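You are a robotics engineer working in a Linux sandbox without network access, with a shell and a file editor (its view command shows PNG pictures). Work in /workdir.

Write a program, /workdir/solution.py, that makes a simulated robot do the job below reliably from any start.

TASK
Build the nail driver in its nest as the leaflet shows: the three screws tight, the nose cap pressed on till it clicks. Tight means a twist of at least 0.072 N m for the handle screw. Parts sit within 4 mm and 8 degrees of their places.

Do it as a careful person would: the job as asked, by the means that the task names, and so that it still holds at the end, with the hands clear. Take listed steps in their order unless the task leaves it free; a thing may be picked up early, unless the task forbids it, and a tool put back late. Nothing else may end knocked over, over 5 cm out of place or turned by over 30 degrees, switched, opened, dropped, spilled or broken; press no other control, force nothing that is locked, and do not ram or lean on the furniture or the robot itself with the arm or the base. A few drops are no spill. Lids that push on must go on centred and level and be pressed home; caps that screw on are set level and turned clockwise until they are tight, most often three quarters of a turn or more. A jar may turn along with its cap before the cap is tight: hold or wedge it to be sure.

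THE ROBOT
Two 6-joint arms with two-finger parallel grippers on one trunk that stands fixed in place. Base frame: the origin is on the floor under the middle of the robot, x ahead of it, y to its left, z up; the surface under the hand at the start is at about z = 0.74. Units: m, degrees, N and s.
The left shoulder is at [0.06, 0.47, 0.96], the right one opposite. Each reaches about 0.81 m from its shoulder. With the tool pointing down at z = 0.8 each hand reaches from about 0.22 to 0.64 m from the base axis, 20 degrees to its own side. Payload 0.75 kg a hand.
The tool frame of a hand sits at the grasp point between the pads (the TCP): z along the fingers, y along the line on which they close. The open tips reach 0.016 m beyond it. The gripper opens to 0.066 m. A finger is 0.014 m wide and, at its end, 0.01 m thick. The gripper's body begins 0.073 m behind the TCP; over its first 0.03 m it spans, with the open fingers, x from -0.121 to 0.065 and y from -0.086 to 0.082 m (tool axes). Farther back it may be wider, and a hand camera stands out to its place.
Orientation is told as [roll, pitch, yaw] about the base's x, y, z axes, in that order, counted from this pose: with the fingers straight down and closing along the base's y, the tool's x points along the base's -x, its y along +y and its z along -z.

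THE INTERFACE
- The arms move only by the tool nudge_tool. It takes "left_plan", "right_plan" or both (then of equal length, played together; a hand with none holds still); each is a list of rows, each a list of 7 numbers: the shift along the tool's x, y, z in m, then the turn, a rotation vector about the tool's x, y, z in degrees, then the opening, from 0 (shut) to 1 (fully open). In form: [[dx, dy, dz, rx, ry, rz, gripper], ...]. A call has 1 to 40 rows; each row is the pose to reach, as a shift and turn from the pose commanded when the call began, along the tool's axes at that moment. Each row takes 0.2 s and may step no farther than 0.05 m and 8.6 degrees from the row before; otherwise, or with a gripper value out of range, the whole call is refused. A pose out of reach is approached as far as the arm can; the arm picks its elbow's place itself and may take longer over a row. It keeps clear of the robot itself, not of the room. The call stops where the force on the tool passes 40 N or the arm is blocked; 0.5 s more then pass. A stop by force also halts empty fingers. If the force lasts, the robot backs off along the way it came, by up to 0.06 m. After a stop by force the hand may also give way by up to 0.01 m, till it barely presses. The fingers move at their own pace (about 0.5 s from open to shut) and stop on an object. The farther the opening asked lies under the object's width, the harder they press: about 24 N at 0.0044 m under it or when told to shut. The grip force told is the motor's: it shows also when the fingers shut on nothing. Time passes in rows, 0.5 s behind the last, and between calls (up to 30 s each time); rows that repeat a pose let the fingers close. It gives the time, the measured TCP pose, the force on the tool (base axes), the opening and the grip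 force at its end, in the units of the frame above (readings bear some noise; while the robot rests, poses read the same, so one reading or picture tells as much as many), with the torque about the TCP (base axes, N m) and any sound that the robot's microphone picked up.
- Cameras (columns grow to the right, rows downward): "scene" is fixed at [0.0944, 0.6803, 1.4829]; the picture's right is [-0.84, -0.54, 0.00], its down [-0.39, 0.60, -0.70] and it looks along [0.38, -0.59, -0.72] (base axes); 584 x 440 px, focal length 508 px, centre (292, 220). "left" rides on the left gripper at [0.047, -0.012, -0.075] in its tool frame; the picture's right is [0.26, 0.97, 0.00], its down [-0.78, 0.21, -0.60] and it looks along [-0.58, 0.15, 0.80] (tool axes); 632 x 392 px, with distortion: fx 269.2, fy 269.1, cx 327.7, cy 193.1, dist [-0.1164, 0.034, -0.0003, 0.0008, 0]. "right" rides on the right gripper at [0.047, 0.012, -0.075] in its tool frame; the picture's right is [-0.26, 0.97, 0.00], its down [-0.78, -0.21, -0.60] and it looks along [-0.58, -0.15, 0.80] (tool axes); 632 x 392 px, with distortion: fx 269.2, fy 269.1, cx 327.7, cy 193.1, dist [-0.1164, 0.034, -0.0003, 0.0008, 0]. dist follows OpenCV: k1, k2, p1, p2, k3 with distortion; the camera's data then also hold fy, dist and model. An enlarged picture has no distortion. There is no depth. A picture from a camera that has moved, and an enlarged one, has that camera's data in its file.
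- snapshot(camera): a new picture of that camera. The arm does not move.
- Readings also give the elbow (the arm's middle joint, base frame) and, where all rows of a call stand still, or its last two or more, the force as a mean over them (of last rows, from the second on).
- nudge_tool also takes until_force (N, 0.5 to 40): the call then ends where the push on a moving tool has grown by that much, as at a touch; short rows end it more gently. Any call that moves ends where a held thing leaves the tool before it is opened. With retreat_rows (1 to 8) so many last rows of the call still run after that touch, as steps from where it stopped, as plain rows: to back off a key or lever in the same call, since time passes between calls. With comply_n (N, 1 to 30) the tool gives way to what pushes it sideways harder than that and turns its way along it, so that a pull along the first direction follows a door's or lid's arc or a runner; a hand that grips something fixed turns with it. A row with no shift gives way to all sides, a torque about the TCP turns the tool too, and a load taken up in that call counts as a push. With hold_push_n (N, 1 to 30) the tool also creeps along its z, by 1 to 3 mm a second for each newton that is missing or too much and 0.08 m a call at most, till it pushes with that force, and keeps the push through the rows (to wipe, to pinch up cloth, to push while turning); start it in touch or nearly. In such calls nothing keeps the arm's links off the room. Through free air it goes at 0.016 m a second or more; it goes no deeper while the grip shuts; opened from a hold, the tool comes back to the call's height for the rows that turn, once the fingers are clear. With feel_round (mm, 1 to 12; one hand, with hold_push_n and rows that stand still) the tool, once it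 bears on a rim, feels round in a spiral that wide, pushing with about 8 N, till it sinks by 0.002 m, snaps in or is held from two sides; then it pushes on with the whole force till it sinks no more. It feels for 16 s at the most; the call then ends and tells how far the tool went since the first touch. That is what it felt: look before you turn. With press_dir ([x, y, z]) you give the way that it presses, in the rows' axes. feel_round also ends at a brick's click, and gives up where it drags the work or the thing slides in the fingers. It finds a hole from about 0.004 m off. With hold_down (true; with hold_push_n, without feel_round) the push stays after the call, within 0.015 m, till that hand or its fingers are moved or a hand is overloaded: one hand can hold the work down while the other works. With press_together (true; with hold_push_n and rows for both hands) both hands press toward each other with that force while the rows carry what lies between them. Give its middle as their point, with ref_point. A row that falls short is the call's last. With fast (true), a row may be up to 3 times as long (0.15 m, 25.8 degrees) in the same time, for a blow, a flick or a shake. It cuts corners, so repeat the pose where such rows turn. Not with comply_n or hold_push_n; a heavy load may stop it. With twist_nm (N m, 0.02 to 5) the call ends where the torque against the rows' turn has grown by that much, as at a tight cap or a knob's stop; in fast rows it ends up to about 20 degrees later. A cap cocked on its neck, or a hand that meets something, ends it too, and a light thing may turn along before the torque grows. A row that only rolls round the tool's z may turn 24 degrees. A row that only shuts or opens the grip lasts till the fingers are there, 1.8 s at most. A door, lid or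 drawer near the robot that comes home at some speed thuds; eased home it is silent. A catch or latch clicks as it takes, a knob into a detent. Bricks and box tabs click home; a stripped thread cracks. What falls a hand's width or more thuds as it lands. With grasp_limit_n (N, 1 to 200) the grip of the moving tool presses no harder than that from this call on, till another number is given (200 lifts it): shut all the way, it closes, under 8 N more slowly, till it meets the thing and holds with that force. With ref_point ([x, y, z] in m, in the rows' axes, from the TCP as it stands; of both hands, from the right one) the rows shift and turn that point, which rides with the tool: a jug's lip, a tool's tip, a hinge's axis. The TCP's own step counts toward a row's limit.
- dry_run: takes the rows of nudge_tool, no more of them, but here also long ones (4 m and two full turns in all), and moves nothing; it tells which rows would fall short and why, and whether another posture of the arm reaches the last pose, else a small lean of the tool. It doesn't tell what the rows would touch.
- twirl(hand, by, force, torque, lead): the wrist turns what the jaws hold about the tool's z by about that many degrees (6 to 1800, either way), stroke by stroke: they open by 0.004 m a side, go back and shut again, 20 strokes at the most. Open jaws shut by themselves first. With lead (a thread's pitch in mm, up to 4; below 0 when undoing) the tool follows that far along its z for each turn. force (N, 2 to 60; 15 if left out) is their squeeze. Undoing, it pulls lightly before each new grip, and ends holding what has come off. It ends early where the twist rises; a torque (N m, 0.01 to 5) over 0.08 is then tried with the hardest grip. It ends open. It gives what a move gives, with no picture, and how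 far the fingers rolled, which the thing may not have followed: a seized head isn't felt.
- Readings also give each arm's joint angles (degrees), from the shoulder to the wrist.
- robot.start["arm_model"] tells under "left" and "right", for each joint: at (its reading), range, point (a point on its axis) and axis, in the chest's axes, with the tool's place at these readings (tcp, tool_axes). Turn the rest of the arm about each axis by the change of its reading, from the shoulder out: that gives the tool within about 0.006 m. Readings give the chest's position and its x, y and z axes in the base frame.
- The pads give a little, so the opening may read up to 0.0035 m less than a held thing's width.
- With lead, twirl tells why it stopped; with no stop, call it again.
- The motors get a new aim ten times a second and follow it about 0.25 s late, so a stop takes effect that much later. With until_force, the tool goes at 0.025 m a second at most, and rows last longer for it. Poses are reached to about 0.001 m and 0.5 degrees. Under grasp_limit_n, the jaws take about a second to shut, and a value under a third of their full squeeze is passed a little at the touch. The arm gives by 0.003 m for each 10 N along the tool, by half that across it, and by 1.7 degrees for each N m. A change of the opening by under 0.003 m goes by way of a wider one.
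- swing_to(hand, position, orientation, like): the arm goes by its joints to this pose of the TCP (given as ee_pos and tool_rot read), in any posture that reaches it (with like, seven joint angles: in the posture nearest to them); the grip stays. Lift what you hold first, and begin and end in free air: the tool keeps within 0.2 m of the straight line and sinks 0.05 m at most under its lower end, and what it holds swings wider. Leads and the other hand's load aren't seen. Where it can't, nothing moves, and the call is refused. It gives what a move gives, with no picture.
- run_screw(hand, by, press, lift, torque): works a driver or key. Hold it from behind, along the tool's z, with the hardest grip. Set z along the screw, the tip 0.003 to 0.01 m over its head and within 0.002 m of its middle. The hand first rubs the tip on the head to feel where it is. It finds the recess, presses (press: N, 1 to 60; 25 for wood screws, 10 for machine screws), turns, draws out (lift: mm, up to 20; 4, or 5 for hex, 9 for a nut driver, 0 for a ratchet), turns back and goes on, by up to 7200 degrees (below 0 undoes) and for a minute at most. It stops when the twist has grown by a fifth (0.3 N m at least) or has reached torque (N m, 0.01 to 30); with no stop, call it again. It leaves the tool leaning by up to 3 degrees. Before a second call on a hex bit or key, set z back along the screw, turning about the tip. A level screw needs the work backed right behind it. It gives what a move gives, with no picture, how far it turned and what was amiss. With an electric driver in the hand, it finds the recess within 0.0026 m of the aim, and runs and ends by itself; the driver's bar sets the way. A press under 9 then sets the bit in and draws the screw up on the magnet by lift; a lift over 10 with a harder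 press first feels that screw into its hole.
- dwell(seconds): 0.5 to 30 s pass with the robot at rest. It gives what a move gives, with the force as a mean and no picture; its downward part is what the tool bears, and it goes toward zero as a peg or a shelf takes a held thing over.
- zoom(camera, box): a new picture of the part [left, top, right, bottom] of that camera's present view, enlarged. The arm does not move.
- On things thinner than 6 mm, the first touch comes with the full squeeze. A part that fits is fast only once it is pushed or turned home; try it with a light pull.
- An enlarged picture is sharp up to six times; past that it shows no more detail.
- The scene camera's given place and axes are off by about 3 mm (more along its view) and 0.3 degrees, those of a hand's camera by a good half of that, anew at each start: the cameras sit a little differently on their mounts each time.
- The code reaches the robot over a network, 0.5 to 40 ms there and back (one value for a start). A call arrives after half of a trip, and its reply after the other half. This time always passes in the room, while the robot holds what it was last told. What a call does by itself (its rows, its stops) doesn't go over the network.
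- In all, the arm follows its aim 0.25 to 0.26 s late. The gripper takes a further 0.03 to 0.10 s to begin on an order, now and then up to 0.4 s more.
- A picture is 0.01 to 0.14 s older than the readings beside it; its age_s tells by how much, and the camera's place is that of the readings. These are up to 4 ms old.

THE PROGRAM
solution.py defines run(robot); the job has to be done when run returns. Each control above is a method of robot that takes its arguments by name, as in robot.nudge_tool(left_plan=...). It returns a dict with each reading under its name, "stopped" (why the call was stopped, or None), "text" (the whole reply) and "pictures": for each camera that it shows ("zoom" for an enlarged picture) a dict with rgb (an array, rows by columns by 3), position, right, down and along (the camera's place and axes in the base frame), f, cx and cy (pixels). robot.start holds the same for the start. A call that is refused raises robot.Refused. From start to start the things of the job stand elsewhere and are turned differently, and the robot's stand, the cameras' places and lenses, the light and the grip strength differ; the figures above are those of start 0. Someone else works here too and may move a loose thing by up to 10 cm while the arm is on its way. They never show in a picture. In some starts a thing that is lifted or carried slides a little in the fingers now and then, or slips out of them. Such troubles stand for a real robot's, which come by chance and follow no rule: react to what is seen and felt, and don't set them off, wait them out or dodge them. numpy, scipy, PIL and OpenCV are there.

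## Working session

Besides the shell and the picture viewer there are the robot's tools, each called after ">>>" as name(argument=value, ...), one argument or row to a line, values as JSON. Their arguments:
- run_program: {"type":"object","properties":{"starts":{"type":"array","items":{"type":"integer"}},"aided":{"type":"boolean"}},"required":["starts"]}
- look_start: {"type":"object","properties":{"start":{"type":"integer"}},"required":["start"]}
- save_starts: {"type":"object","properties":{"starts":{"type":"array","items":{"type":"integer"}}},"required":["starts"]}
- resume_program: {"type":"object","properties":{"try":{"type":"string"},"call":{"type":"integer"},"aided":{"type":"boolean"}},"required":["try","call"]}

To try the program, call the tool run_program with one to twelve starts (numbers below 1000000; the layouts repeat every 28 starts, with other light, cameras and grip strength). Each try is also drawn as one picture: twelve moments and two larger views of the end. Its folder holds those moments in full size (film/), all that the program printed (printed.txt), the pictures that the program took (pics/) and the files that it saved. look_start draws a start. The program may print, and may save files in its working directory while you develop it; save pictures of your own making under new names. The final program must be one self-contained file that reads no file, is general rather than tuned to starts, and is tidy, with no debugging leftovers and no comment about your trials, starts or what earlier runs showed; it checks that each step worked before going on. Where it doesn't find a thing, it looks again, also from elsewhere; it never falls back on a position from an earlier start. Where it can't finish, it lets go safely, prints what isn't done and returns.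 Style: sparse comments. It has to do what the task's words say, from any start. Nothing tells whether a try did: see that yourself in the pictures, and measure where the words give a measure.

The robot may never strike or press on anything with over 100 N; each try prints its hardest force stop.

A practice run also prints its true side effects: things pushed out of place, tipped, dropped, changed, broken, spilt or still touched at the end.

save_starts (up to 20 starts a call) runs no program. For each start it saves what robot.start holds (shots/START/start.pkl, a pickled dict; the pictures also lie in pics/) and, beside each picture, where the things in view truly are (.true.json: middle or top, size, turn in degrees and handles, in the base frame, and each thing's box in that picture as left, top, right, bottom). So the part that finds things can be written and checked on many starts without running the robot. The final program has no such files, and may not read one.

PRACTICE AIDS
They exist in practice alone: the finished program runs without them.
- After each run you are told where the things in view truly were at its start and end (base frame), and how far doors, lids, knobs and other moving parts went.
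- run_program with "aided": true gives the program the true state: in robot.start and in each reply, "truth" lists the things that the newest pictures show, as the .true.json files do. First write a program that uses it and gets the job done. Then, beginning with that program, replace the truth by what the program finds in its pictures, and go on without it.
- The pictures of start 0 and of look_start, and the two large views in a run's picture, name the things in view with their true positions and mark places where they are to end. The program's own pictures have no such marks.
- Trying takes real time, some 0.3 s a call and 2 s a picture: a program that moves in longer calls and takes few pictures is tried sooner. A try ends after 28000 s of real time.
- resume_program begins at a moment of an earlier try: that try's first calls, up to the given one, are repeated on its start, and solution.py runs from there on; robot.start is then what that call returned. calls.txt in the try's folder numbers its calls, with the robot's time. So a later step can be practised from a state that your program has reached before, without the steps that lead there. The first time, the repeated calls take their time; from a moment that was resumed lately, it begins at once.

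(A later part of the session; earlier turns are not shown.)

```bash
cd /workdir; cat src/d_arm.py src/e_parts.py
```

```text
# ---------------------------------------------------------------- arms

UPPER, FORE, HAND, SPAN = np.array([0.06, 0, 0.3]), 0.3, 0.2, 66.0
STRETCH = 0.598
LOWEST = np.array([-170, -100, 5, -170, 12, -170]) * DEG
HIGHEST = np.array([170, 69, 172, 170, 122, 170]) * DEG
GIVE = np.array([0.2, 0.4, 0.22, 1.4, 0.6, 3.3])
NOTICED = np.array([0.05, 0.06, 0.1, 0.15, 0.12, 0.25]) * DEG
DOWN = np.diag([-1.0, 1, -1])


TIP = np.array([2.9, 0, 17.15])


def fingers(width):
    solids = []
    for s in (-1, 1):
        def cut(z, xs, ys):
            return [(x, s * (width / 2 + y), z) for x in xs for y in ys]
        solids += [Solid(cut(TIP[2], (-2.06, 7.93), (0.1, 1.94)) + cut(-20, (-15, 15.5), (3.6, 17.9)), DARK),
                   Solid(cut(-19, (-15, 15.5), (3, 17.9)) + cut(-38, (-22, 22), (4, 24))
                         + cut(-47, (-26, 29), (5, 24)) + cut(-73, (-26, 29), (5, 24)))]
    return Shape(solids)


PALM = Shape([block((-22, 22), (-86, 86), (-103, -72)), block((20, 66), (-24, 24), (-94, -69)),
              Solid([(x, y, z) for x, z in ((-106, -94), (-121, -118), (-80, -142), (-30, -135), (-30, -85))
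                     for y in (-26, 26)]),
              block((-34, 34), (-34, 34), (-235, -100))])
FINGER_POINTS = np.vstack([s.cloud(step * MM) for s, step in zip(fingers(0).solids, (2, 6, 2, 6))])
PALM_POINTS = PALM.cloud(12)
HAND_POINTS = np.vstack([PALM.cloud(22), fingers(SPAN).cloud(15)])
FOREARM_POINTS = Shape([block((-30, 30), (-30, 30), (-200, 30))]).cloud(15)


class Lost(Failed):
    """A part is not where it was thought to be, or has left the fingers."""


class Arm:
    """One arm. Its joints sag and stick, so each command leads the wanted angles by a learned amount."""

    def __init__(self, robot, name):
        self.robot, self.name = robot, name
        self.side = s = 1 if name == 'right' else -1
        self.shoulder = np.array([0.06, -s * 0.47, 0.96])
        axes = np.array([[-s * .2562, .9666, 0], [-.7756, -s * .2058, -.5966], [-.5767, -s * .1527, .8025]])
        self.mount = frame(rot(rotvec(axes.T)), (0.0471, s * 0.0126, -0.075))
        self.offsets = np.zeros(6)
        self.learned = np.zeros((3, 6))
        self.opening, self.load = SPAN, 0.0
        self.held = self.hold = self.held_width = None
        self.aim = None
        self.read(robot.start)

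    def read(self, reply):
        self.angles = np.delete(reply[self.name + '_joint angles'], 2) * DEG
        self.width = reply[self.name + '_grip_width'] / MM
        return reply

    @property
    def joints(self):
        return self.angles + self.offsets

    @property
    def pose(self):
        return self.forward(self.joints)

    def links(self, q):
        waist = rot(Z * self.side * q[0])
        fore = waist @ rot(Y * (q[1] + q[2]))
        return waist @ rot(Y * q[1]), fore, fore @ rot(Z * self.side * q[3]) @ rot(Y * q[4]) @ rot(Z * self.side * q[5])

    def forward(self, q):
        upper, fore, tool = self.links(q)
        return frame(tool, self.shoulder + upper @ UPPER + FORE * fore[:, 2] + HAND * tool[:, 2])

    def forearm(self, T):
        return frame(self.links(self.inverse(T))[1], T[:3, 3] - HAND * T[:3, 2])

    def body(self, T):
        """Points on the hand, the forearm and what is held."""
        return np.vstack([apply(T, HAND_POINTS), apply(self.forearm(T), FOREARM_POINTS)]
                         + ([apply(T @ self.hold, self.held.points)] if self.held else []))

    def stretch(self, T):
        return norm(T[..., :3, 3] - HAND * T[..., :3, 2] - self.shoulder, axis=-1)

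    def inverse(self, T):
        """The joint angles for a pose, or for the nearest one within reach."""
        wrist = T[:3, 3] - HAND * T[:3, 2] - self.shoulder
        upper, bend = norm(UPPER), np.arctan2(UPPER[0], UPPER[2])
        elbow = np.arccos((min(norm(wrist), STRETCH + 0.003) ** 2 - upper ** 2 - FORE ** 2) / (2 * upper * FORE))
        lift = np.arccos(unit(wrist)[2]) - np.arctan2(FORE * np.sin(elbow), upper + FORE * np.cos(elbow)) - bend
        waist = np.arctan2(wrist[1], wrist[0])
        M = (rot(Z * waist) @ rot(Y * (lift + elbow + bend))).T @ T[:3, :3]
        return np.array([self.side * waist, lift, elbow + bend, self.side * np.arctan2(M[1, 2], M[0, 2]),
                         np.arccos(np.clip(M[2, 2], -1, 1)), self.side * np.arctan2(M[2, 1], -M[2, 0])])

    def reaches(self, T, margin=0):
        if not 0.16 < self.stretch(T) < STRETCH:
            return False
        q = self.inverse(T) - self.offsets
        return bool((np.minimum(q - LOWEST, HIGHEST - q) > margin * DEG * np.array([1, 0.2, 1, 1, 1, 1])).all())

    def strain(self, T):
        """How awkward tool poses are; infinite out of reach."""
        stretch, lean = self.stretch(T), np.arccos(np.clip(-T[..., 2, 2], -1, 1)) / DEG
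        cost = (lean / 30) ** 2 + (np.maximum(stretch - 0.55, 0) / 0.04) ** 2
        return np.where((stretch < STRETCH - 0.005) & (lean < 75), cost, np.inf)

    def lead(self, q, way, force=np.zeros(3)):
        """How far the command must lie beyond the joints to move them this way (0: to stay) against a force."""
        upper, fore, tool = self.links(q)
        axes = np.array([self.side * Z, upper[:, 1], upper[:, 1], self.side * fore[:, 2],
                         fore @ rot(Z * self.side * q[3]) @ Y, self.side * tool[:, 2]])
        levers = HAND * tool[:, 2] + np.outer([1, 1, 1, 0, 0, 0], FORE * fore[:, 2])
        levers[:2] += upper @ UPPER
        torque = np.sum(axes * np.cross(levers, force + self.load * Z), axis=1)
        out = np.sin(q[1] + 0.2) - 0.7
        sag = np.r_[0, -1.42 - 1.1 * out, -0.25, 0.5 * axes[3:] @ np.cross(tool[:, 2], Z)]
        friction = np.array([0.16, 1.2 + 0.6 * out, 0.5, 0.17, 0.3, 0.3])
        return (sag + way * friction + GIVE * torque) * DEG + self.learned[np.int32(way), np.arange(6)]

    def settle(self):
        """Makes the commanded pose known, without moving."""
        self.aim = self.angles + self.lead(self.joints, np.zeros(6))
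        T = self.forward(self.aim)
        self.read(self.robot.swing_to(
            hand=self.name, position=T[:3, 3].tolist(),
            orientation=Rotation.from_matrix(T[:3, :3] @ DOWN).as_euler('xyz', degrees=True).tolist()))

    def play(self, aims, **options):
        """Sends commanded joint angles, as rows short enough for the robot."""
        steps, last = [], self.aim
        for q in aims:
            d = untwist(inv(self.forward(last)) @ self.forward(q))
            n = int(max(norm(d[:3]) / 0.045, norm(d[3:]) / (7.8 * DEG))) + 1
            steps += [last + (q - last) * (k + 1) / n for k in range(n)]
            last = q
        for first in range(0, len(steps), 40):
            back = inv(self.forward(self.aim))
            rows = [untwist(back @ self.forward(q)) for q in steps[first:first + 40]]
            plan = [[*d[:3], *d[3:] / DEG, self.opening / SPAN] for d in rows]
            reply = self.read(self.robot.nudge_tool(**{self.name + '_plan': plan}, **options))
            self.aim = steps[first:first + 40][-1]
            if reply['stopped'] or 'out of reach' in reply['text'] or 'would meet' in reply['text']:
                log('STOP', reply['stopped'], reply['text'][-400:])
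                self.settle()
                break
        if self.held and self.width < self.held_width - 3:
            part, self.held, self.load = self.held, None, 0.0
            raise Lost(part)
        return reply

    def follow(self, path, force=None, seconds=0.4, free=True):
        """Moves along a list of joint angles, ends with a push if asked, and rests with the joints unstrained."""
        aims, way, anchor = [], np.zeros(6), self.joints
        for q in path:
            moved = abs(q - anchor) > NOTICED
            way = np.where(moved, np.sign(q - anchor), way)
            if not aims:
                aims.append(anchor + self.lead(anchor, way))
            anchor = np.where(moved, q, anchor)
            aims.append(q + self.lead(q, way))
        if force is not None:
            aims += [q + self.lead(q, way, force * t) for t in (0.25, 0.5, 0.75, 1)]
        aims += aims[-1:] * round(seconds / 0.2) + [q + self.lead(q, np.zeros(6))]
        reply = self.play(np.array(aims) - self.offsets)
        if free and force is None and not reply['stopped']:
            miss = np.clip(q - self.joints, -0.5 * DEG, 0.5 * DEG) * abs(way)
            self.learned[np.int32(way), np.arange(6)] += 0.25 * miss
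            self.learned[0] = self.learned[1:].mean(axis=0)
        return reply

    def straight(self, goal, step=0.012, start=None):
        start = self.pose if start is None else start
        move, spin = goal[:3, 3] - start[:3, 3], rotvec(goal[:3, :3] @ start[:3, :3].T)
        n = int(max(norm(move) / step, norm(spin) / (5 * DEG))) + 1
        return [self.inverse(frame(rot(spin * t) @ start[:3, :3], start[:3, 3] + move * t))
                for t in np.arange(1, n + 1) / n]

    def sweep(self, goal, start=None):
        """A path by the joints, with the hand's height changing evenly."""
        start = self.pose if start is None else start
        a, b = self.inverse(start), self.inverse(goal)
        n = int(max(norm(goal[:3, 3] - start[:3, 3]) / 0.03, abs(b - a).max() / (6 * DEG))) + 1
        path = []
        for t in np.arange(1, n + 1) / n:
            T = self.forward(a + (b - a) * t)
            T[2, 3] = max(T[2, 3], start[2, 3] + (goal[2, 3] - start[2, 3]) * t)
            path.append(self.inverse(T))
        return path

    def miss(self, goal):
        """How far, in mm, the fingertips or the held part's leading point are from where this pose puts them."""
        point = apply(self.hold, self.held.lead) if self.held else TIP * MM
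        return (apply(goal, point) - apply(self.pose, point)) / MM

    def go(self, goal, within=None, step=0.012, free=True):
        """Goes straight to a pose; with `within` (mm), corrects until it is that near."""
        self.follow(self.straight(goal, step), free=free)
        for _ in range(4 if within else 0):
            if norm(self.miss(goal) * (1, 1, 0.6)) < within:
                break
            self.follow(self.straight(goal))

    def grip(self, opening, **options):
        self.opening = float(np.clip(opening, 0, SPAN))
        return self.play([self.aim] * 3, **options)

    def take(self, part, hold):
        self.held, self.hold, self.held_width, self.load = part, hold, self.width, part.weight

    def let_go(self, gap):
        self.held, self.load = None, 0.0
        self.grip(self.held_width + 2 + gap)

    def picture(self, box):
        return self.robot.zoom(camera=self.name, box=[int(v) for v in box])['pictures']['zoom']

# ---------------------------------------------------------------- the things
# The nest's frame: x from the handle's rear to its nose, z up from the plate, the grip toward -y.

HALF = 17
HOLES = [(9.3, -6), (132.1, -28), (25.3, -93.8)]
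PEGS = [(9.3, 10), (117, -28)]
PINS = [(-5.4, 0), (30, 25.4), (120, 25.4), (155.4, 14.5), (155.4, -14.5), (85, -25.4), (3.6, -86), (46.4, -86)]
BOLTS = [(85, -105.5), (186.4, -105.5), (186.4, -51.5)]
POCKETS = [(41.1, 61.8), (66, 74.7), (79, 105.7), (109.8, 132.1), (136.3, 143)]
NEST = Shape([block((-17, 202.7), (-121.9, 36.1), (-1.2, -0.9), GREY), block((186.5, 199), (-15.5, 15.5), (0, 13))]
             + [lathe([(0, 4.8), (7, 4.8), (11.3, 2.9)], DARK, Z, (x, y, 0)) for x, y in PINS]
             + [lathe([(0, 7), (4, 7)], None, Z, (x, y, 0)) for x, y in BOLTS], surfaces=1)
BOARD = Shape([block((-120, 120), (-56, 56), (0, 8), ANY)]
              + [block((x - 5, x + 5), (14, 41), (8, 18)) for x in (-100, -24)]
              + [block((x - a, x + a), (y - b, y + b), (8, 10.4)) for x, y, a, b in (
                  (-83, -32, 22, 10), (-4, -32, 18, 10), (51, -32, 7, 11), (96, -32, 6, 8), (87, 27.5, 17, 11))], surfaces=1)
SOCKETS = [(-48, 0), (-8, 0), (32, 0)]
STAND = Shape([block((-74.7, 74.7), (-24, 24), (0, 21), ANY)], [Rim(circle((*at, 21.5), 3), look=DARK) for at in SOCKETS])
RACK = Shape([block((-38, 38), (-34.5, 126.5), (-6, 60), ANY),
              lathe([(86, 12), (169, 15), (175, 14), (183, 10)], GOLD, Z, (0, 90, 0))])
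LEAFLET = Shape([Solid([(x, y, z) for x, z in ((-1, 0), (154, 280), (200, 0)) for y in (-210, 210)])],
                [Rim([(45, 210, 85), (0, 210, 5), (0, -210, 5), (45, -210, 85)], (-.87, 0, .5), GREY, False)])


def shell(height, bevels):
    return [slab(xs, ys, (0, height), radii, bevels, RED) for xs, ys, radii in (
        ((0, 149.7), (-19.9, 19.9), (5.5, 4.5, 4.5, 5.5)), ((9, 41), (-104.7, 0), (7.3, 7.3, 0, 0)),
        ((109.7, 140.7), (-36.8, 0), (6.2, 6.2, 0, 0)))]


def pegged_half():
    sides = [[(18.2, 0), (18.2, 11.2), (32.9, 11.2), (32.9, 9.2), (41.1, 9.2)]]
    sides += [[(a, 9.2), (a, 16.8), (b, 16.8), (b, 9.2)] for a, b in POCKETS]
    lines = [np.array(line)[::-s] * (1, s) for line in sides for s in (1, -1)]
    slot = np.array([(41, 10.4), (37.9, 10.4), (37.9, 16.8), (29.1, 16.8), (29.1, 4.8), (12, 4.8)])
    lines.append(np.vstack([slot, slot[::-1] * (1, -1)]) + (0, -39.9))
    lines.append([(12.2, -83.6), (37.9, -83.6), (37.9, -59.9), (12.2, -59.9), (12.2, -83.6)])
    rims = [Rim(level(line, HALF), look=DARK, closed=False) for line in lines]
    rims += [Rim(circle((*at, HALF), 2.7), look=DARK) for at in HOLES]
    pegs = [lathe([(HALF, 2.4), (HALF + 5, 2)], None, Z, (*at, 0)) for at in PEGS]
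    return Shape(shell(HALF, (3, 0)) + pegs, rims, [block(xs, (-16.8, 16.8), (0, 7)) for xs in POCKETS])


CLOSED = Shape(shell(2 * HALF, (3, 3)), [Rim(circle((*at, 2 * HALF), 3.1), look=DARK) for at in HOLES])
BIT = Shape([lathe([(0, 0.7), (9, 2.8)], ANY, Z), lathe([(9, 3.1), (45, 3.1)], ANY, Z)])


def rod(look, *steps):
    """A turned part from (start, end, radius) steps."""
    return Shape([lathe([(a, r - 0.7), (a + 0.7, r), (b - 0.7, r), (b, r - 0.7)], look) for a, b, r in steps])


def spring(length, radius, pitch):
    return Shape([lathe([(-length / 2, radius), (length / 2, radius)], STEEL)], grain=pitch)


# A grasp's skew is how the part turns as the fingers shut on it.
STRAIGHT = np.eye(4)
Grasp = namedtuple('Grasp', 'pose width cost skew', defaults=[STRAIGHT])


def pinches(at, across, width, depth, cost=0.0, leans=range(-45, 46, 5)):
    """Grasps round a point, with the fingers' lowest corner `depth` mm below it."""
    grasps = []
    for y, lean in itertools.product((across, -across), leans):
        R = rot(y * lean * DEG) @ np.c_[np.cross(Z, y), y, -Z]
        slope = -R[2, 0]
        along = np.clip(7 * slope, -3.5, 3.5)
        p = at - R @ (TIP + along * X) - Z * (depth - slope * (5 * np.sign(slope) - along))
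        grasps.append(Grasp(frame(R, p * MM), width, cost))
    return grasps


class Thing:
    """Something on the table; its pose is None while unknown."""

    def __init__(self, name, shape):
        self.name, self.shape, self.pose = name, shape, None
        self.relief = None, []

    @property
    def middle(self):
        return apply(self.pose, self.shape.middle)


class Part(Thing):
    """A loose part. It belongs at `home`, gets there by `route` (mm along the nest and up) and may fall `drop` mm.

    It looks alike when turned about `axis`, if it has one.
    """

    def __init__(self, name, shape, home, grasps, route, drop=1.0, axis=None, weight=0.0, cradle=None):
        super().__init__(name, shape)
        self.home, self.grasps, self.route, self.drop = shift(*home), grasps, route, drop
        self.axis, self.weight, self.cradle, self.spares = axis, weight, cradle, list(grasps)
        self.spins = self.plays = np.array([np.eye(4)] if axis is None else [turn(axis, a) for a in range(0, 360, 5)])
        self.points, self.lead = shape.cloud(6), shape.middle
        self.fitted, self.cradled = False, cradle is not None
        self.look = next((s.look for s in shape.solids if s.look), DARK)
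        self.rests, self.shows = [(np.eye(4), range(0, 360, 12))], 0.55


def make_parts():
    def half(name, shape, z, route):
        grasps = pinches((58, 0, HALF), Y, 40, 10) + pinches((70, 0, HALF), Y, 40, 10, 0.1)
        grasps += pinches((98, 0, HALF), Y, 40, 10, 0.8) + pinches((25, -66, HALF), X, 32, 10, 0.8)
        grasps += pinches((125, -8.5, HALF), Y, 57, 10, 3) + pinches((25, -98, HALF), X, 32, 10, 3)
        part = Part(name, shape, (0, 0, z), grasps, route, weight=0.7)
        for a in (-24, -12, 12, 24):
            skew = shift(64) @ turn(Z, a) @ shift(-64)
            part.spares += [g._replace(skew=skew) for g in pinches((64, 0, HALF), Y, 40, 10, 1 + abs(a) / 24)]
        return part

    def round_part(name, shape, home, width, holds, route, drop, cradle, weight=0.0):
        grasps = sum((pinches((x, 0, 0), Y, width, depth, cost) for x, depth, cost in holds), [])
        return Part(name, shape, (*home, HALF), grasps, route, drop, X, weight, shift(*cradle))

    drilled = Shape(shell(HALF, (0, 3)), [Rim(circle((*at, HALF), 3.1), look=DARK) for at in HOLES])
    buffer = Shape([lathe([(-7, 9.8), (-5.8, 11), (5.8, 11), (7, 9.8)], METAL)])
    tee = [(11.1, 9.6), (-5.7, 9.6), (-5.7, 15.5), (-11.8, 15.5)]
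    button = Shape([slab((-12, -5.5), (-15.7, 15.7), (-7, 7), [0.8] * 4, (0.5, 0.5), BLACK),
                    slab((-8, 11.3), (-9.8, 9.8), (-7, 7), [0.8] * 4, (0.5, 0.5), BLACK)],
                   [Rim([(x, s * y, s * 7) for x, y in tee + [(x, -y) for x, y in tee[::-1]]], s * Z, BLACK) for s in (1, -1)])
    screw = Shape([lathe([(-24.9, 1.7), (-24.1, 2.3), (0, 2.3)], METAL, Z), lathe([(0, 4.4), (2.6, 4.4), (4, 3.5)], METAL, Z)],
                  [Rim(circle((0, 0, 4), 2.9))])
    cross = np.vstack([apply(turn(Z, a), [(5.1, -1.2, 220), (5.1, 1.2, 220), (1.2, 1.2, 220)]) for a in (0, 90, 180, 270)])
    pads = [Rim([(s * 20.5, s * y, z) for y, z in ((-13, 120.5), (13, 120.5), (13, 186), (-13, 186))], s * X, PAD)
            for s in (1, -1)]
    driver = Shape([slab((-20.5, 20.5), (-20.5, 20.5), (110, 220), [5.3] * 4, (4, 5.4), GREEN),
                    block((-3.6, 3.6), (-30.5, -10), (97.3, 104.3), RED), lathe([(86, 12), (110, 15)], None, Z),
                    lathe([(0, 1), (9, 3.1), (86, 3.1)], None, Z)], [Rim(cross, look=LIGHT), *pads])
    screw_grasps = pinches((0, 0, 1), Y, 9, 4, 0, range(-45, 1, 5))
    screw_grasps += [Grasp(turn(Y, -90) @ g.pose, 9, 1.0) for g in pinches((1, 0, 0), Y, 9, 3, 0, (30, 35, 40)) if g.pose[0, 2] < 0]
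    parts = [
        half('pegged half', pegged_half(), 0, [(0, 14), (0, 5), (0, -1)]),
        round_part('tube', rod(METAL, (-67.5, 24, 8.5), (-55.7, -50.1, 12.9), (0, 67.5, 6.8)), (192.5, 0), 17,
               [(-18, 5, 0), (-12, 5, 0.1), (0, 5, 0.5), (14, 5, 1)], [(0, 14), (0, 0)], 2, (-37.5, 27.5, 22), 1.3),
        round_part('buffer', buffer, (25.5, 0), 22, [(0, 2, 0)], [(2, 13), (2, 7), (-1, 7), (-0.5, 2)], 6.5, (51, -32, 19)),
        round_part('ram', rod(GOLD, (-26.5, 17.4, 8.75), (0, 26.5, 3.8)), (97, 0), 17.5,
               [(-4, 4.5, 0), (-4, 2.5, 0.3), (-9, 3, 0.6), (1, 3, 0.6)], [(-5, 12), (-5, 0), (2, 0)], 6, (-78, -32, 17), 0.9),
        round_part('ram spring', spring(35, 8.6, 5.2), (51.7, 0), 18,
               [(0, 4.5, 0), (0, 2.5, 0.3), (-4, 3, 0.5), (4, 3, 0.5)], [(0, 21), (0, 13), (0, 0)], 6, (-4, -32, 17)),
        round_part('button spring', spring(15.5, 4.4, 2.7), (20.8, -39.9), 9, [(0, 1, 0)], [(2, 10), (2, 3.5)], 5, (96, -32, 12.5)),
        Part('button', button, (42.8, -39.9, HALF),
             pinches((5, 0, 7), Y, 20, 6) + pinches((3, 0, 7), Y, 20, 5, 0.2) + pinches((-9, 0, 7), Y, 32, 5, 0.6),
             [(4, 15), (4, 9), (0, 9), (0, 0)], 2),
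        half('drilled half', drilled, HALF, [(0, 16), (0, 8), (0, 2), (0, -1)]),
        *[Part('screw', screw, (*at, 2 * HALF), screw_grasps, [(0, 28), (0, 21.5), (0, 11)], 12, Z) for at in HOLES],
        round_part('cap', rod(METAL, (-17, 17, 11)), (258, 0), 22, [(4, 5, 0)], [], 1, (87, 27.5, 19)),
        Part('driver', driver, (0, 0, 0), pinches((0, 0, 142), Y, 41, 4, 0, (60, 65, 70)), [], weight=2.5),
    ]
    parts[6].spares += pinches((-0.3, 0, 7), X, 23.3, 8, 0.3)
    parts[-1].plays, parts[-1].lead = parts[-3].spins, np.zeros(3)
    for part in parts:
        if part.name == 'screw':
            part.lead, part.shows = -25 * MM * Z, 0.6
            part.rests = [(np.eye(4), [0]), (turn(Y, 85.5), range(0, 360, 20))]
    return parts
```

```bash
cd /workdir; cat src/f_bench.py src/g_survey.py
```

```text
# ---------------------------------------------------------------- the bench

MAP_CORNER, MAP_SIZE = np.array([0.0, -0.8]), np.array([1000, 1600])
WIDENINGS, CEILING = (1, 3, 21), 1.3
SIGHT = unit(np.array([-0.4, 0, 0.92]))
Shot = namedtuple('Shot', 'arm angles width picture')


def raised(T, mm, way=Z):
    return frame(p=way * mm * MM) @ T


def unsure(view, pose, move, tilt):
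    """The covariance of a pose, as it seems from a camera whose own is known to so many mm and degrees."""
    return carried(inv(view.pose) @ pose, spread(move, tilt))


def loose(shape, pose, move, spin):
    """The covariance of the pose of a thing that may have slid by so many mm and turned by so many degrees."""
    return carried(frame(p=-apply(pose, shape.middle)) @ pose, spread([move, move, 0.2], [0.2, 0.2, spin]))


def turned(shape, pose, angles):
    middle = apply(pose, shape.middle)
    return [flat(*middle, a * DEG) @ frame(p=-middle) @ pose for a in angles]


def rested(shape, pose, seen):
    """The pose, slid and turned about the upright to where the shape was seen."""
    a, b = apply(pose, shape.middle), apply(seen, shape.middle)
    return flat(b[0], b[1], a[2], heading(seen @ inv(pose))) @ frame(p=-a) @ pose


def relief(thing):
    """The thing's heights on a grid of 1 mm: the grid's window, and the heights in it at each widening."""
    if thing.relief[0] is not thing.pose:
        corners = (apply(thing.pose, thing.shape.corners)[:, :2] - MAP_CORNER) / MM
        low = np.clip(np.int32(corners.min(axis=0)) - 11, 0, MAP_SIZE - 1)
        high = np.clip(np.int32(corners.max(axis=0)) + 13, 1, MAP_SIZE)
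        window = slice(low[0], high[0]), slice(low[1], high[1])
        xy = np.moveaxis(np.mgrid[window], 0, -1) * MM + MAP_CORNER
        heights = np.max([s.top(thing.pose, xy) for s in thing.shape.solids], axis=0)
        for hollow in thing.shape.hollows:
            floor = hollow.top(thing.pose, xy)
            heights = np.where(floor > 0, floor, heights)
        thing.relief = thing.pose, (window, [cv2.dilate(np.float32(heights), np.ones((n, n))) for n in WIDENINGS])
    return thing.relief[1]


class Terrain:
    """How high things stand over the table, as they are and widened for safety."""

    def __init__(self, things, floor):
        self.floor = floor
        self.exact, self.near, self.wide = maps = np.full((3, *MAP_SIZE), TABLE, np.float32)
        maps[:, :160, 570:1030] = np.linspace(4, TABLE, 160)[:, None]
        for (rows, columns), heights in (relief(t) for t in things if t.pose is not None):
            maps[:, rows, columns] = np.maximum(maps[:, rows, columns], heights)

    @staticmethod
    def at(heights, P):
        cells = np.clip(np.int32((P[..., :2] - MAP_CORNER) / MM + 0.5), 0, MAP_SIZE - 1)
        return heights[cells[..., 0], cells[..., 1]]

    def sunk(self, heights, T, points):
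        """How many mm the points must rise to be clear."""
        P = apply(T, points)
        return (self.at(heights, P) - P[:, 2]).max() / MM

    def finger_lift(self, T, width, heights=None):
        points = FINGER_POINTS + np.sign(FINGER_POINTS[:, 1:2]) * Y * width / 2 * MM
        return self.sunk(self.near if heights is None else heights, T, points)

    def body_lift(self, arm, T):
        return max(self.sunk(self.wide, T, PALM_POINTS) + 3, self.sunk(self.wide, arm.forearm(T), FOREARM_POINTS) + 10)

    def flight_lift(self, arm, T):
        """How far the hand, with what it holds, must rise to move about freely."""
        lifts = [self.body_lift(arm, T) + 8, self.finger_lift(T, arm.opening if arm.held is None else arm.width, self.wide) + 12,
                 (self.floor - apply(T, TIP * MM)[2]) / MM + 8]
        if arm.held:
            lifts += [self.sunk(self.wide, T @ arm.hold, arm.held.points) + 12,
                      (self.floor - apply(T @ arm.hold, arm.held.points)[:, 2].min()) / MM + 4]
        return max(lifts)


class Bench:
    """Both arms and all that is known of the table."""

    def __init__(self, robot):
        self.robot = robot
        self.arms = self.left, self.right = Arm(robot, 'left'), Arm(robot, 'right')
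        self.nest, self.board, self.stand = Thing('nest', NEST), Thing('board', BOARD), Thing('screw stand', STAND)
        self.rack, self.leaflet = Thing('screwdriver block', RACK), Thing('leaflet', LEAFLET)
        self.parts = make_parts()
        self.halves, self.screws = [self.parts[0], self.parts[7]], self.parts[8:11]
        self.cap, self.driver = self.parts[11:]
        self.things = [self.nest, self.board, self.stand, self.rack, self.leaflet, *self.parts]
        self.shots, self.sightings = [], []
        self.active, self.watcher, self.floor, self.edge = None, None, 1.01, 0.0
        self.random = np.random.default_rng(0)

    def part(self, name):
        return next(t for t in self.things if t.name == name)

    def terrain(self, *without):
        return Terrain([t for t in self.things if t not in without], self.floor)

    def on_table(self, xy):
        """Whether places lie on this station's part of the table."""
        if self.nest.pose is None:
            return xy[..., 0] > self.edge
        return (xy[..., 0] > self.edge + 0.006) & (abs(xy[..., 1] - self.nest.middle[1] + 0.035) < 0.47)

    def other(self, arm):
        return self.left if arm is self.right else self.right

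    def hop(self, arm, start, goal, terrain):
        """A path up, over and down between two poses, no higher than it must be; empty if there is none."""
        ups = np.maximum([terrain.flight_lift(arm, T) for T in (start, goal)], 0)
        for _ in range(8):
            a, b = raised(start, ups[0]), raised(goal, ups[1])
            if max(a[2, 3], b[2, 3]) > CEILING:
                break
            path = arm.sweep(b, a)
            poses = [arm.forward(q) for q in path]
            lifts = [terrain.flight_lift(arm, T) for T in poses]
            if max(lifts) < 2:
                rise = arm.straight(a, 0.025, start) + [arm.inverse(a)] if ups[0] > 2 else []
                return rise + path + (path[-1:] * 2 + arm.straight(goal, 0.02, b) if ups[1] > 2 else [])
            worst = poses[np.argmax(lifts)][2, 3] + max(lifts) * MM
            ups = np.maximum(ups, (worst - np.array([start[2, 3], goal[2, 3]])) / MM + 2)
        return []

    def way(self, arm, goal):
        """A free path to a pose, if need be by way of another one high up."""
        terrain, start = self.terrain(), arm.pose
        path = self.hop(arm, start, goal, terrain)
        for _ in range(60):
            if path:
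                return path
            place = np.array([0.38, -arm.side * 0.3, 1.1]) + self.random.normal(size=3) * (0.05, 0.1, 0.02)
            via = frame(rot(Z * self.random.uniform(-np.pi, np.pi)) @ DOWN, place)
            if arm.reaches(via, 5):
                legs = self.hop(arm, start, via, terrain), self.hop(arm, via, goal, terrain)
                path = all(legs) and legs[0] + legs[1]
        raise Failed('no free way for the %s arm' % arm.name)

    def travel(self, arm, goal):
        if self.active not in (None, arm):
            self.park(self.active)
        self.active = arm
        arm.follow(self.way(arm, goal))

    def park(self, arm):
        self.active = arm
        self.travel(arm, frame(DOWN, (0.3, -arm.side * 0.5, 1.1)))
        self.active = None

    def outlooks(self, arm, point, distance, count, lean):
        """Hand poses, drawn at random, from which the camera looks at a point."""
        leans = Rotation.from_rotvec(self.random.normal(size=(count, 3)) * (lean, lean, 0))
        turns = Rotation.from_rotvec(np.outer(self.random.uniform(-np.pi, np.pi, count), Z))
        poses = np.tile(np.eye(4), (count, 1, 1))
        poses[:, :3, :3] = R = (leans * turns).as_matrix() @ DOWN
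        poses[:, :3, 3] = point - R @ (SIGHT * distance + arm.mount[:3, 3])
        return poses, R @ SIGHT, arm.strain(poses) - np.sum(R * arm.pose[:3, :3], axis=(1, 2)) / 4

    def vantage(self, arm, point, distance, choice=400):
        """A free pose from which the hand's camera looks down at a point; less choice gives more variety."""
        terrain = self.terrain()
        for _ in range(12):
            poses, sights, cost = self.outlooks(arm, point, distance, choice, 0.35)
            for k in np.argsort(cost + 20 * sights[:, 2])[:np.isfinite(cost).sum()]:
                if arm.reaches(poses[k], 12) and terrain.flight_lift(arm, poses[k]) < 0:
                    return poses[k]
            distance *= 1.05
        return None

    def side_path(self, worker, points, tools):
        """A path for the free hand to where it sees the points from the side, with the worker at these poses."""
        arm, terrain, point = self.other(worker), self.terrain(), points.mean(axis=0)
        taken = cKDTree(np.vstack([worker.body(T) for T in tools]))
        own = unit(point - (tools[0] @ worker.mount)[:3, 3])
        blockers = [(shape, inv(tools[0])) for shape in (PALM, fingers(worker.width))]
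        blockers += [(t.shape, inv(t.pose)) for t in self.things if t.pose is not None]
        draws = [(d, *self.outlooks(arm, point, d, 500, 0.55)) for d in (0.18, 0.21, 0.25, 0.3)]
        poses = np.vstack([draw[1] for draw in draws])
        cost = np.concatenate([strain / 3 + 4 * (sights @ own) ** 2 + ((sights[:, 2] + 0.5) / 0.2) ** 2 + 20 * d
                               for d, _, sights, strain in draws])

        def apart(T):
            return taken.query(arm.body(T), distance_upper_bound=0.04)[0].min() > 0.035

        for T in poses[np.argsort(cost)[:min(np.isfinite(cost).sum(), 400)]]:
            eye = apply(T, arm.mount[:3, 3])
            if (arm.reaches(T, 10) and apart(T) and terrain.flight_lift(arm, T) < 0
                    and not any(shape.hides(apply(back, eye), apply(back, points), MM).any() for shape, back in blockers)):
                path = self.way(arm, T)
                if all(apart(arm.forward(q)) for q in path):
                    return path
        return None

    @contextmanager
    def watching(self, worker, points, tools):
        """Has the free hand watch the points for a while."""
        arm, path = self.other(worker), self.side_path(worker, points, tools)
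        home, arm.opening = arm.joints, SPAN
        if path:
            arm.follow(path)
            self.watcher = arm
        try:
            yield
        finally:
            if path:
                self.watcher = None
                arm.follow(path[::-1] + [home])

    def shot(self, arm, points=None, margin=20):
        """A picture from a hand, enlarged round the points (with a margin in mm) if any are given."""
        camera = arm.pose @ arm.mount
        box = np.array([130, 0, 530, 248])
        if points is not None:
            P = apply(inv(camera), points)
            depth = max(np.median(P[:, 2]), 0.06)
            uv = P[:, :2] / np.maximum(P[:, 2:], 0.02)
            r2 = np.minimum(np.sum(uv ** 2, axis=1, keepdims=True), 2)
            uv = np.clip(269 * uv * (1 - 0.116 * r2 + 0.034 * r2 ** 2) + (328, 193), 0, (632, 392))
            share = ((np.ptp(uv, axis=0) + 2 * margin * MM * 269 / depth) / (632, 392)).max()
            half = np.array([316, 196]) * np.clip(max(share, 0.05 / depth), 0.17, 0.9)
            middle = np.clip((uv.min(axis=0) + uv.max(axis=0)) / 2, half, (632, 392) - half)
            box = np.r_[middle - half, middle + half]
        return Shot(arm, arm.angles, arm.width, arm.picture(box))

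    def view(self, arm, points, margin):
        return self.recall(self.shot(arm, points, margin))

    def recall(self, shot):
        """The view that a shot gives, with all that is known by now."""
        arm = shot.arm
        hand = arm.forward(shot.angles + arm.offsets)
        blockers = [(fingers(shot.width), hand)] + [(t.shape, t.pose) for t in self.things if t.pose is not None]
        blockers += [(a.held.shape, a.pose @ a.hold) for a in self.arms if a.held]
        if arm is self.watcher:
            worker = self.other(arm)
            blockers += [(fingers(worker.width), worker.pose), (PALM, worker.pose)]
        return View(shot.picture, hand @ arm.mount, blockers)

    def find_fingers(self, arm, shots):
        """Corrects the camera's place on the hand by the open fingers, which alone stay sharp in the mean of the shots."""
        shots = [shot for shot in shots if shot.arm is arm]
        mean = np.uint8(np.mean([shot.picture['rgb'] for shot in shots], axis=0))
        view, shape = View({**shots[0].picture, 'rgb': mean}, arm.mount), fingers(np.median([shot.width for shot in shots]))
        cov = carried(inv(arm.mount), spread([2, 2, 4], 0.17))
        fits = [view.fit(shape, np.eye(4), cov, 6, view.search(shape, [shift(z=z)], 30)[1]) for z in range(-9, 10, 3)]
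        T, _, share = max(fits, key=lambda fit: fit[2])
        log('fingers', arm.name, np.array([f[2] for f in fits]), untwist(T)[:3] / MM)
        if share > 0.6:
            arm.mount = inv(T) @ arm.mount

    def sight_nest(self, shot):
        """Looks for the nest in a shot, and calibrates on it if it shows well."""
        view, pose = self.recall(shot), self.nest.pose
        known = sum(s[0] is shot.arm for s in self.sightings)
        cov = unsure(view, pose, 10, 3)
        seen = view.track(NEST, turned(NEST, pose, range(-12, 13, 6) if known < 3 else [0]), cov, 50 if known < 3 else 20)[0]
        seen, cov, share = view.fit(NEST, pose, cov, 4, seen)
        if share > 0.75:
            seen = inv(view.pose) @ seen
            weight = inv(np.linalg.cholesky(2 * cov + carried(seen, spread(0.6, 0.12))))
            self.sightings.append((shot.arm, shot.angles, seen, weight))
            self.calibrate()

    def calibrate(self):
        """Fits the joints' offsets and the nest's place to all sightings."""
        def place(x):
            return flat(*x[12:14], TABLE + PLATE, x[14])

        def misses(x):
            out = [x[:12] / np.tile([1.5, 1, 1, 3, 2, 4], 2) / DEG]
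            for arm, angles, seen, weight in self.sightings:
                offsets = x[:6] if arm is self.left else x[6:12]
                miss = weight @ untwist(inv(arm.forward(angles + offsets) @ arm.mount @ seen) @ place(x))
                out.append(miss / (1 + miss @ miss / 30) ** 0.25)
            return np.concatenate(out)

        start = np.r_[self.left.offsets, self.right.offsets, self.nest.pose[:2, 3], heading(self.nest.pose)]
        x = least_squares(misses, start, x_scale=0.01, ftol=1e-3).x
        self.left.offsets, self.right.offsets, self.nest.pose = x[:6], x[6:12], place(x)

# ---------------------------------------------------------------- finding things

CELL = 0.002
GRID = np.moveaxis(np.mgrid[0.16:0.86:CELL, -0.58:0.52:CELL], 0, -1)
ROUND = range(0, 360, 12)


def placed(shape, xy, z, attitude=np.eye(4)):
    """The pose that stands a shape, in this attitude, on level z with its middle over xy."""
    low = apply(attitude, shape.corners)[:, 2].min()
    return frame(p=np.r_[xy - apply(attitude, shape.middle)[:2], z - low]) @ attitude


def joined(*members):
    """One shape from (shape, pose) pairs."""
    return Shape([Solid(apply(T, s.corners) / MM, s.look)
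                  for shape, T in members for s in shape.solids])


class Survey:
    """Pictures taken from high up, laid over one another."""

    def __init__(self, bench, shots):
        self.bench = bench
        self.views = [bench.recall(shot) for shot in shots]
        self.masks = [view.clear() for view in self.views]

    def mosaic(self, z, images):
        """The mean of one image for each view, as they lie on the level z."""
        total, count = 0, 0.5
        for view, mask, image in zip(self.views, self.masks, images):
            back = inv(view.pose)
            plane = np.c_[back[:3, 1] * CELL, back[:3, 0] * CELL, apply(back, [*GRID[0, 0], z])]
            H = np.vstack([view.f * plane[:2] + np.outer(view.centre, plane[2]), plane[2]])
            laid = cv2.warpPerspective(cv2.blur(np.dstack([image * mask, mask]), (2, 2)), H, GRID.shape[1::-1],
                                       flags=cv2.WARP_INVERSE_MAP + cv2.INTER_LINEAR)
            laid *= (GRID @ back[2, :2] + back[2, 2] * z + back[2, 3] > 0)[..., None]
            total, count = total + laid[..., 0], count + laid[..., 1]
        return total / count

    def tinted(self, look, enough):
        """For each view, how much more than the table it shows a colour."""
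        images = []
        for view, mask in zip(self.views, self.masks):
            tint = np.log(view.soft) @ np.float32(look[:3])
            uv = np.int32(view.project(level(GRID[60:-70:4, ::4].reshape(-1, 2), TABLE)))
            u, v = uv[((uv >= 0) & (uv < view.size)).all(axis=1)].T
            table = (mask * (1 - self.plate(view)))[v, u] > 0
            tint -= np.median(tint[v, u][table]) if table.sum() > 10 else np.inf
            images.append(np.float32(np.clip(tint / enough, -0.3, 1)))
        return images

    def plate(self, view):
        nest = self.bench.nest.pose
        return view.covered([] if nest is None else [(NEST.solids[0], inv(view.pose) @ nest)])

    def specks(self):
        """For each view, where something small is greyer than the wood round it, or unlike the nest's plate."""
        images, band = [], np.ones((11, 11))
        for view, grey in zip(self.views, self.tinted(GREY, 0.35)):
            wide = 2 * int(0.011 * view.f / (view.pose[2, 3] - TABLE)) + 1
            odd = np.log(view.soft / (cv2.medianBlur(view.rgb, wide) + np.float32(10)))
            on_wood = np.minimum(odd @ np.float32(GREY[:3]) / 0.35, grey) * (1 - cv2.dilate(self.plate(view), band))
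            images.append(np.clip(on_wood + 2 * norm(odd, axis=2) * cv2.erode(self.plate(view), band) - 0.15, 0, 1))
        return images

    def spots(self, images, heights, size, count):
        """The places where a patch about `size` mm wide, at these heights over the table, stands out most."""
        mosaic, sigma = np.mean([self.mosaic(TABLE + h * MM, images) for h in heights], axis=0), size * MM / CELL / 3
        n = 2 * int(size) + 9
        mosaic -= np.maximum(*[cv2.morphologyEx(mosaic, cv2.MORPH_OPEN, np.ones(line)) for line in ((1, n), (n, 1))])
        merit = cv2.GaussianBlur(mosaic, (0, 0), sigma) - 0.9 * cv2.GaussianBlur(mosaic, (0, 0), 2.5 * sigma)
        peaks = (merit > 0.01) & (merit == cv2.dilate(merit, np.ones((2 * int(sigma) + 5,) * 2))) & self.bench.on_table(GRID)
        order = np.argsort(-merit[peaks])[:count]
        self.merits = merit[peaks][order]
        return GRID[peaks][order]

    def best_views(self, shape, pose, count):
        """The views that show most of the shape, the nearer ones first."""
        seen = np.array([v.sees(shape, pose) for v in self.views])
        far = np.array([norm(v.pose[:3, 3] - apply(pose, shape.middle)) for v in self.views])
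        return [k for k in np.argsort(far - seen)[:count] if seen[k] > 0.3]

    def examine(self, shape, poses, reach, doubt=(1, 0.2)):
        """Tries the poses in the views that show them best; gives how well the shape shows, and where."""
        views, best = [self.views[k] for k in self.best_views(shape, poses[0], 4)], (0, None)
        for lead in views[:2]:
            pixels = reach * MM * lead.f / norm(lead.pose[:3, 3] - apply(poses[0], shape.middle))
            pose, start = lead.search(shape, poses, pixels)
            seen = lead.fit(shape, pose, loose(shape, pose, reach, 8), max(5, pixels / 8), start)[0]
            pose, shares, places = rested(shape, pose, seen), [], []
            for view in views:
                cov = loose(shape, pose, 2, 2) + unsure(view, pose, *doubt)
                seen, _, share = view.track(shape, [pose], cov, 4 * doubt[0])
                shares.append(share * min(1, 2 * view.sees(shape, pose)))
                places.append(untwist(inv(pose) @ seen))
            score = sum(sorted(shares)[-3:]) / max(2.5, len(shares[:3]))
            if score > best[0]:
                best = score, rested(shape, pose, pose @ twist(np.average(places, 0, np.array(shares) ** 4 + 1e-9)))
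            if score > 0.8:
                break
        return best

    def best(self, shape, groups, reach, enough=0.6, **options):
        """The pose at which the shape shows best among these groups of poses; None if it shows at none."""
        found = 0, None
        for poses in groups:
            found = max(found, self.examine(shape, poses, reach, **options), key=lambda f: f[0])
            if found[0] > 0.8:
                break
        self.score, self.debug = found[0], found
        return found[1] if found[0] > enough else None

    def scan(self, part, point, reach, count=4):
        """The poses within `reach` mm of a point in which a part's outline shows best in all views together."""
        terrain, found = self.bench.terrain(part), []
        steps = np.arange(-reach, reach + 1, 1.25) * MM
        shifts = np.dstack([*np.meshgrid(steps, steps), np.zeros((len(steps),) * 2)])
        floors = terrain.at(terrain.exact, point + shifts)
        levels, counts = np.unique(floors.round(4), return_counts=True)
        slopes = []
        for view, mask in zip(self.views, self.masks):
            blur = 0.45 * MM * view.f / norm(view.pose[:3, 3] - point)
            smooth = cv2.GaussianBlur(np.log(view.soft), (0, 0), blur)
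            slopes.append([cv2.Sobel(smooth, -1, *d, ksize=1, scale=-blur) * mask[..., None] for d in ((1, 0), (0, 1))])
        for ground, (attitude, angles) in itertools.product(levels[counts > 0.12 * floors.size], part.rests):
            for pose in turned(part.shape, placed(part.shape, point[:2], ground, attitude), angles):
                score, points = 0, 30
                for view, slope in zip(self.views, slopes):
                    P, _, normals, looks = view.edges(part.shape, inv(view.pose) @ pose, 9)
                    if len(P):
                        uv = np.float32(view.project(apply(pose, P)[:, None] + shifts.reshape(-1, 3)))
                        fall = sum(cv2.remap(s, uv, None, cv2.INTER_LINEAR) * n[:, None, None] for s, n in zip(slope, normals.T))
                        fall = np.moveaxis(fall.reshape(-1, *shifts.shape), -1, 1)
                        score, points = score + cv2.dilate(agreement(fall, looks).sum(axis=0), np.ones((2, 2))), points + len(P)
                score = score / points * (abs(cv2.erode(floors, np.ones((5, 5))) - ground) < MM)
                found.append((score.max(), frame(p=shifts.reshape(-1, 3)[score.argmax()]) @ pose))
        found.sort(key=lambda f: -f[0])
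        self.merits = [f[0] for f in found[:count]]
        return [pose for _, pose in found[:count]]

    def table_edge(self):
        floor = np.median(self.mosaic(TABLE, self.tinted(GREY, 0.4)), axis=1) > 0.4
        return GRID[np.argmin(floor), 0, 0]

    def find_nest(self):
        spots = self.spots(self.tinted(GREY, 0.5), [6], 170, 5)
        poses = (placed(NEST, xy, TABLE + 0.005, turn(Z, -90)) for xy in spots)
        pose = self.best(NEST, (turned(NEST, T, range(-12, 13, 6)) for T in poses), 80, 0.7, doubt=(10, 3))
        return None if pose is None else flat(*pose[:2, 3], TABLE + PLATE, heading(pose))

    def find_leaflet(self):
        white = (self.mosaic(TABLE, self.tinted(GREY, 0.5)) > 0.5) & (GRID[..., 0] > self.bench.nest.middle[0] + 0.1)
        _, labels, stats, _ = cv2.connectedComponentsWithStats(cv2.morphologyEx(np.uint8(white), cv2.MORPH_OPEN, np.ones((3, 3))))
        groups = []
        for label in 1 + np.argsort(-stats[1:, cv2.CC_STAT_AREA])[:2]:
            points = GRID[labels == label]
            y = np.mean(np.percentile(points[:, 1], (3, 97)))
            x = points[abs(points[:, 1] - y) < 0.03, 0].min(initial=1)
            groups.append([flat(x, y, TABLE, a * DEG) for a in range(-24, 25, 3)])
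        return self.best(LEAFLET, groups, 90, 0.5)

    def find_driver(self):
        """The electric screwdriver, as it stands in its block."""
        shape = joined((self.bench.driver.shape, np.eye(4)), (RACK, np.eye(4)))
        spots = self.spots(self.tinted(GREEN, 0.6), [130, 170, 210], 42, 3)
        return self.best(shape, ([flat(*xy, TABLE + 0.006, a * DEG) for a in range(0, 360, 8)] for xy in spots), 25, 0.5)

    def find_board(self):
        """The board, by the parts that still lie in their cradles."""
        parts = [p for p in self.bench.parts if p.cradle is not None and p.cradled]
        shape = joined((Shape(BOARD.solids[:1]), np.eye(4)), *[(p.shape, p.cradle) for p in parts])
        anchor = max(parts, key=lambda p: p.name == 'ram')
        spots = self.spots(self.tinted(anchor.look, 0.6), [17], 20, 8)
        back = frame(p=-anchor.cradle[:3, 3] * (1, 1, 0))
        return self.best(shape, ([flat(*xy, TABLE, a * DEG) @ back for a in range(0, 360, 8)] for xy in spots), 20, 0.45)

    def find_stand(self):
        spots = self.spots(self.tinted(WOOD, 0.4), [21], 60, 6)
        return self.best(STAND, (turned(STAND, placed(STAND, xy, TABLE), range(0, 360, 8)) for xy in spots), 60, 0.6)

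    def candidates(self, part, count):
        """Where a loose part may be, in any way that it can rest: groups of poses, the likeliest first."""
        terrain, groups = self.bench.terrain(part), []
        images = self.specks() if part.look is METAL else self.tinted(part.look, 0.6)
        for attitude, angles in part.rests:
            *sides, height = np.ptp(apply(attitude, part.shape.corners), axis=0) / MM
            heights = [0.45 * height, 0.7 * height, height] if height > 25 else [0.7 * height]
            for xy, merit in zip(self.spots(images, heights, 0.8 * np.sqrt(np.prod(sides)), count), self.merits):
                ground = terrain.at(terrain.exact, xy)
                ground = ground if ground < TABLE + 0.009 else TABLE
                groups.append((merit, turned(part.shape, placed(part.shape, xy, ground, attitude), angles)))
        groups.sort(key=lambda g: -g[0])
        self.merits = [g[0] for g in groups]
        return [poses for _, poses in groups]

    def find_part(self, part):
        return self.best(part.shape, self.candidates(part, 5), 8 + 0.25 * np.ptp(part.shape.corners) / MM, 0.6)
```

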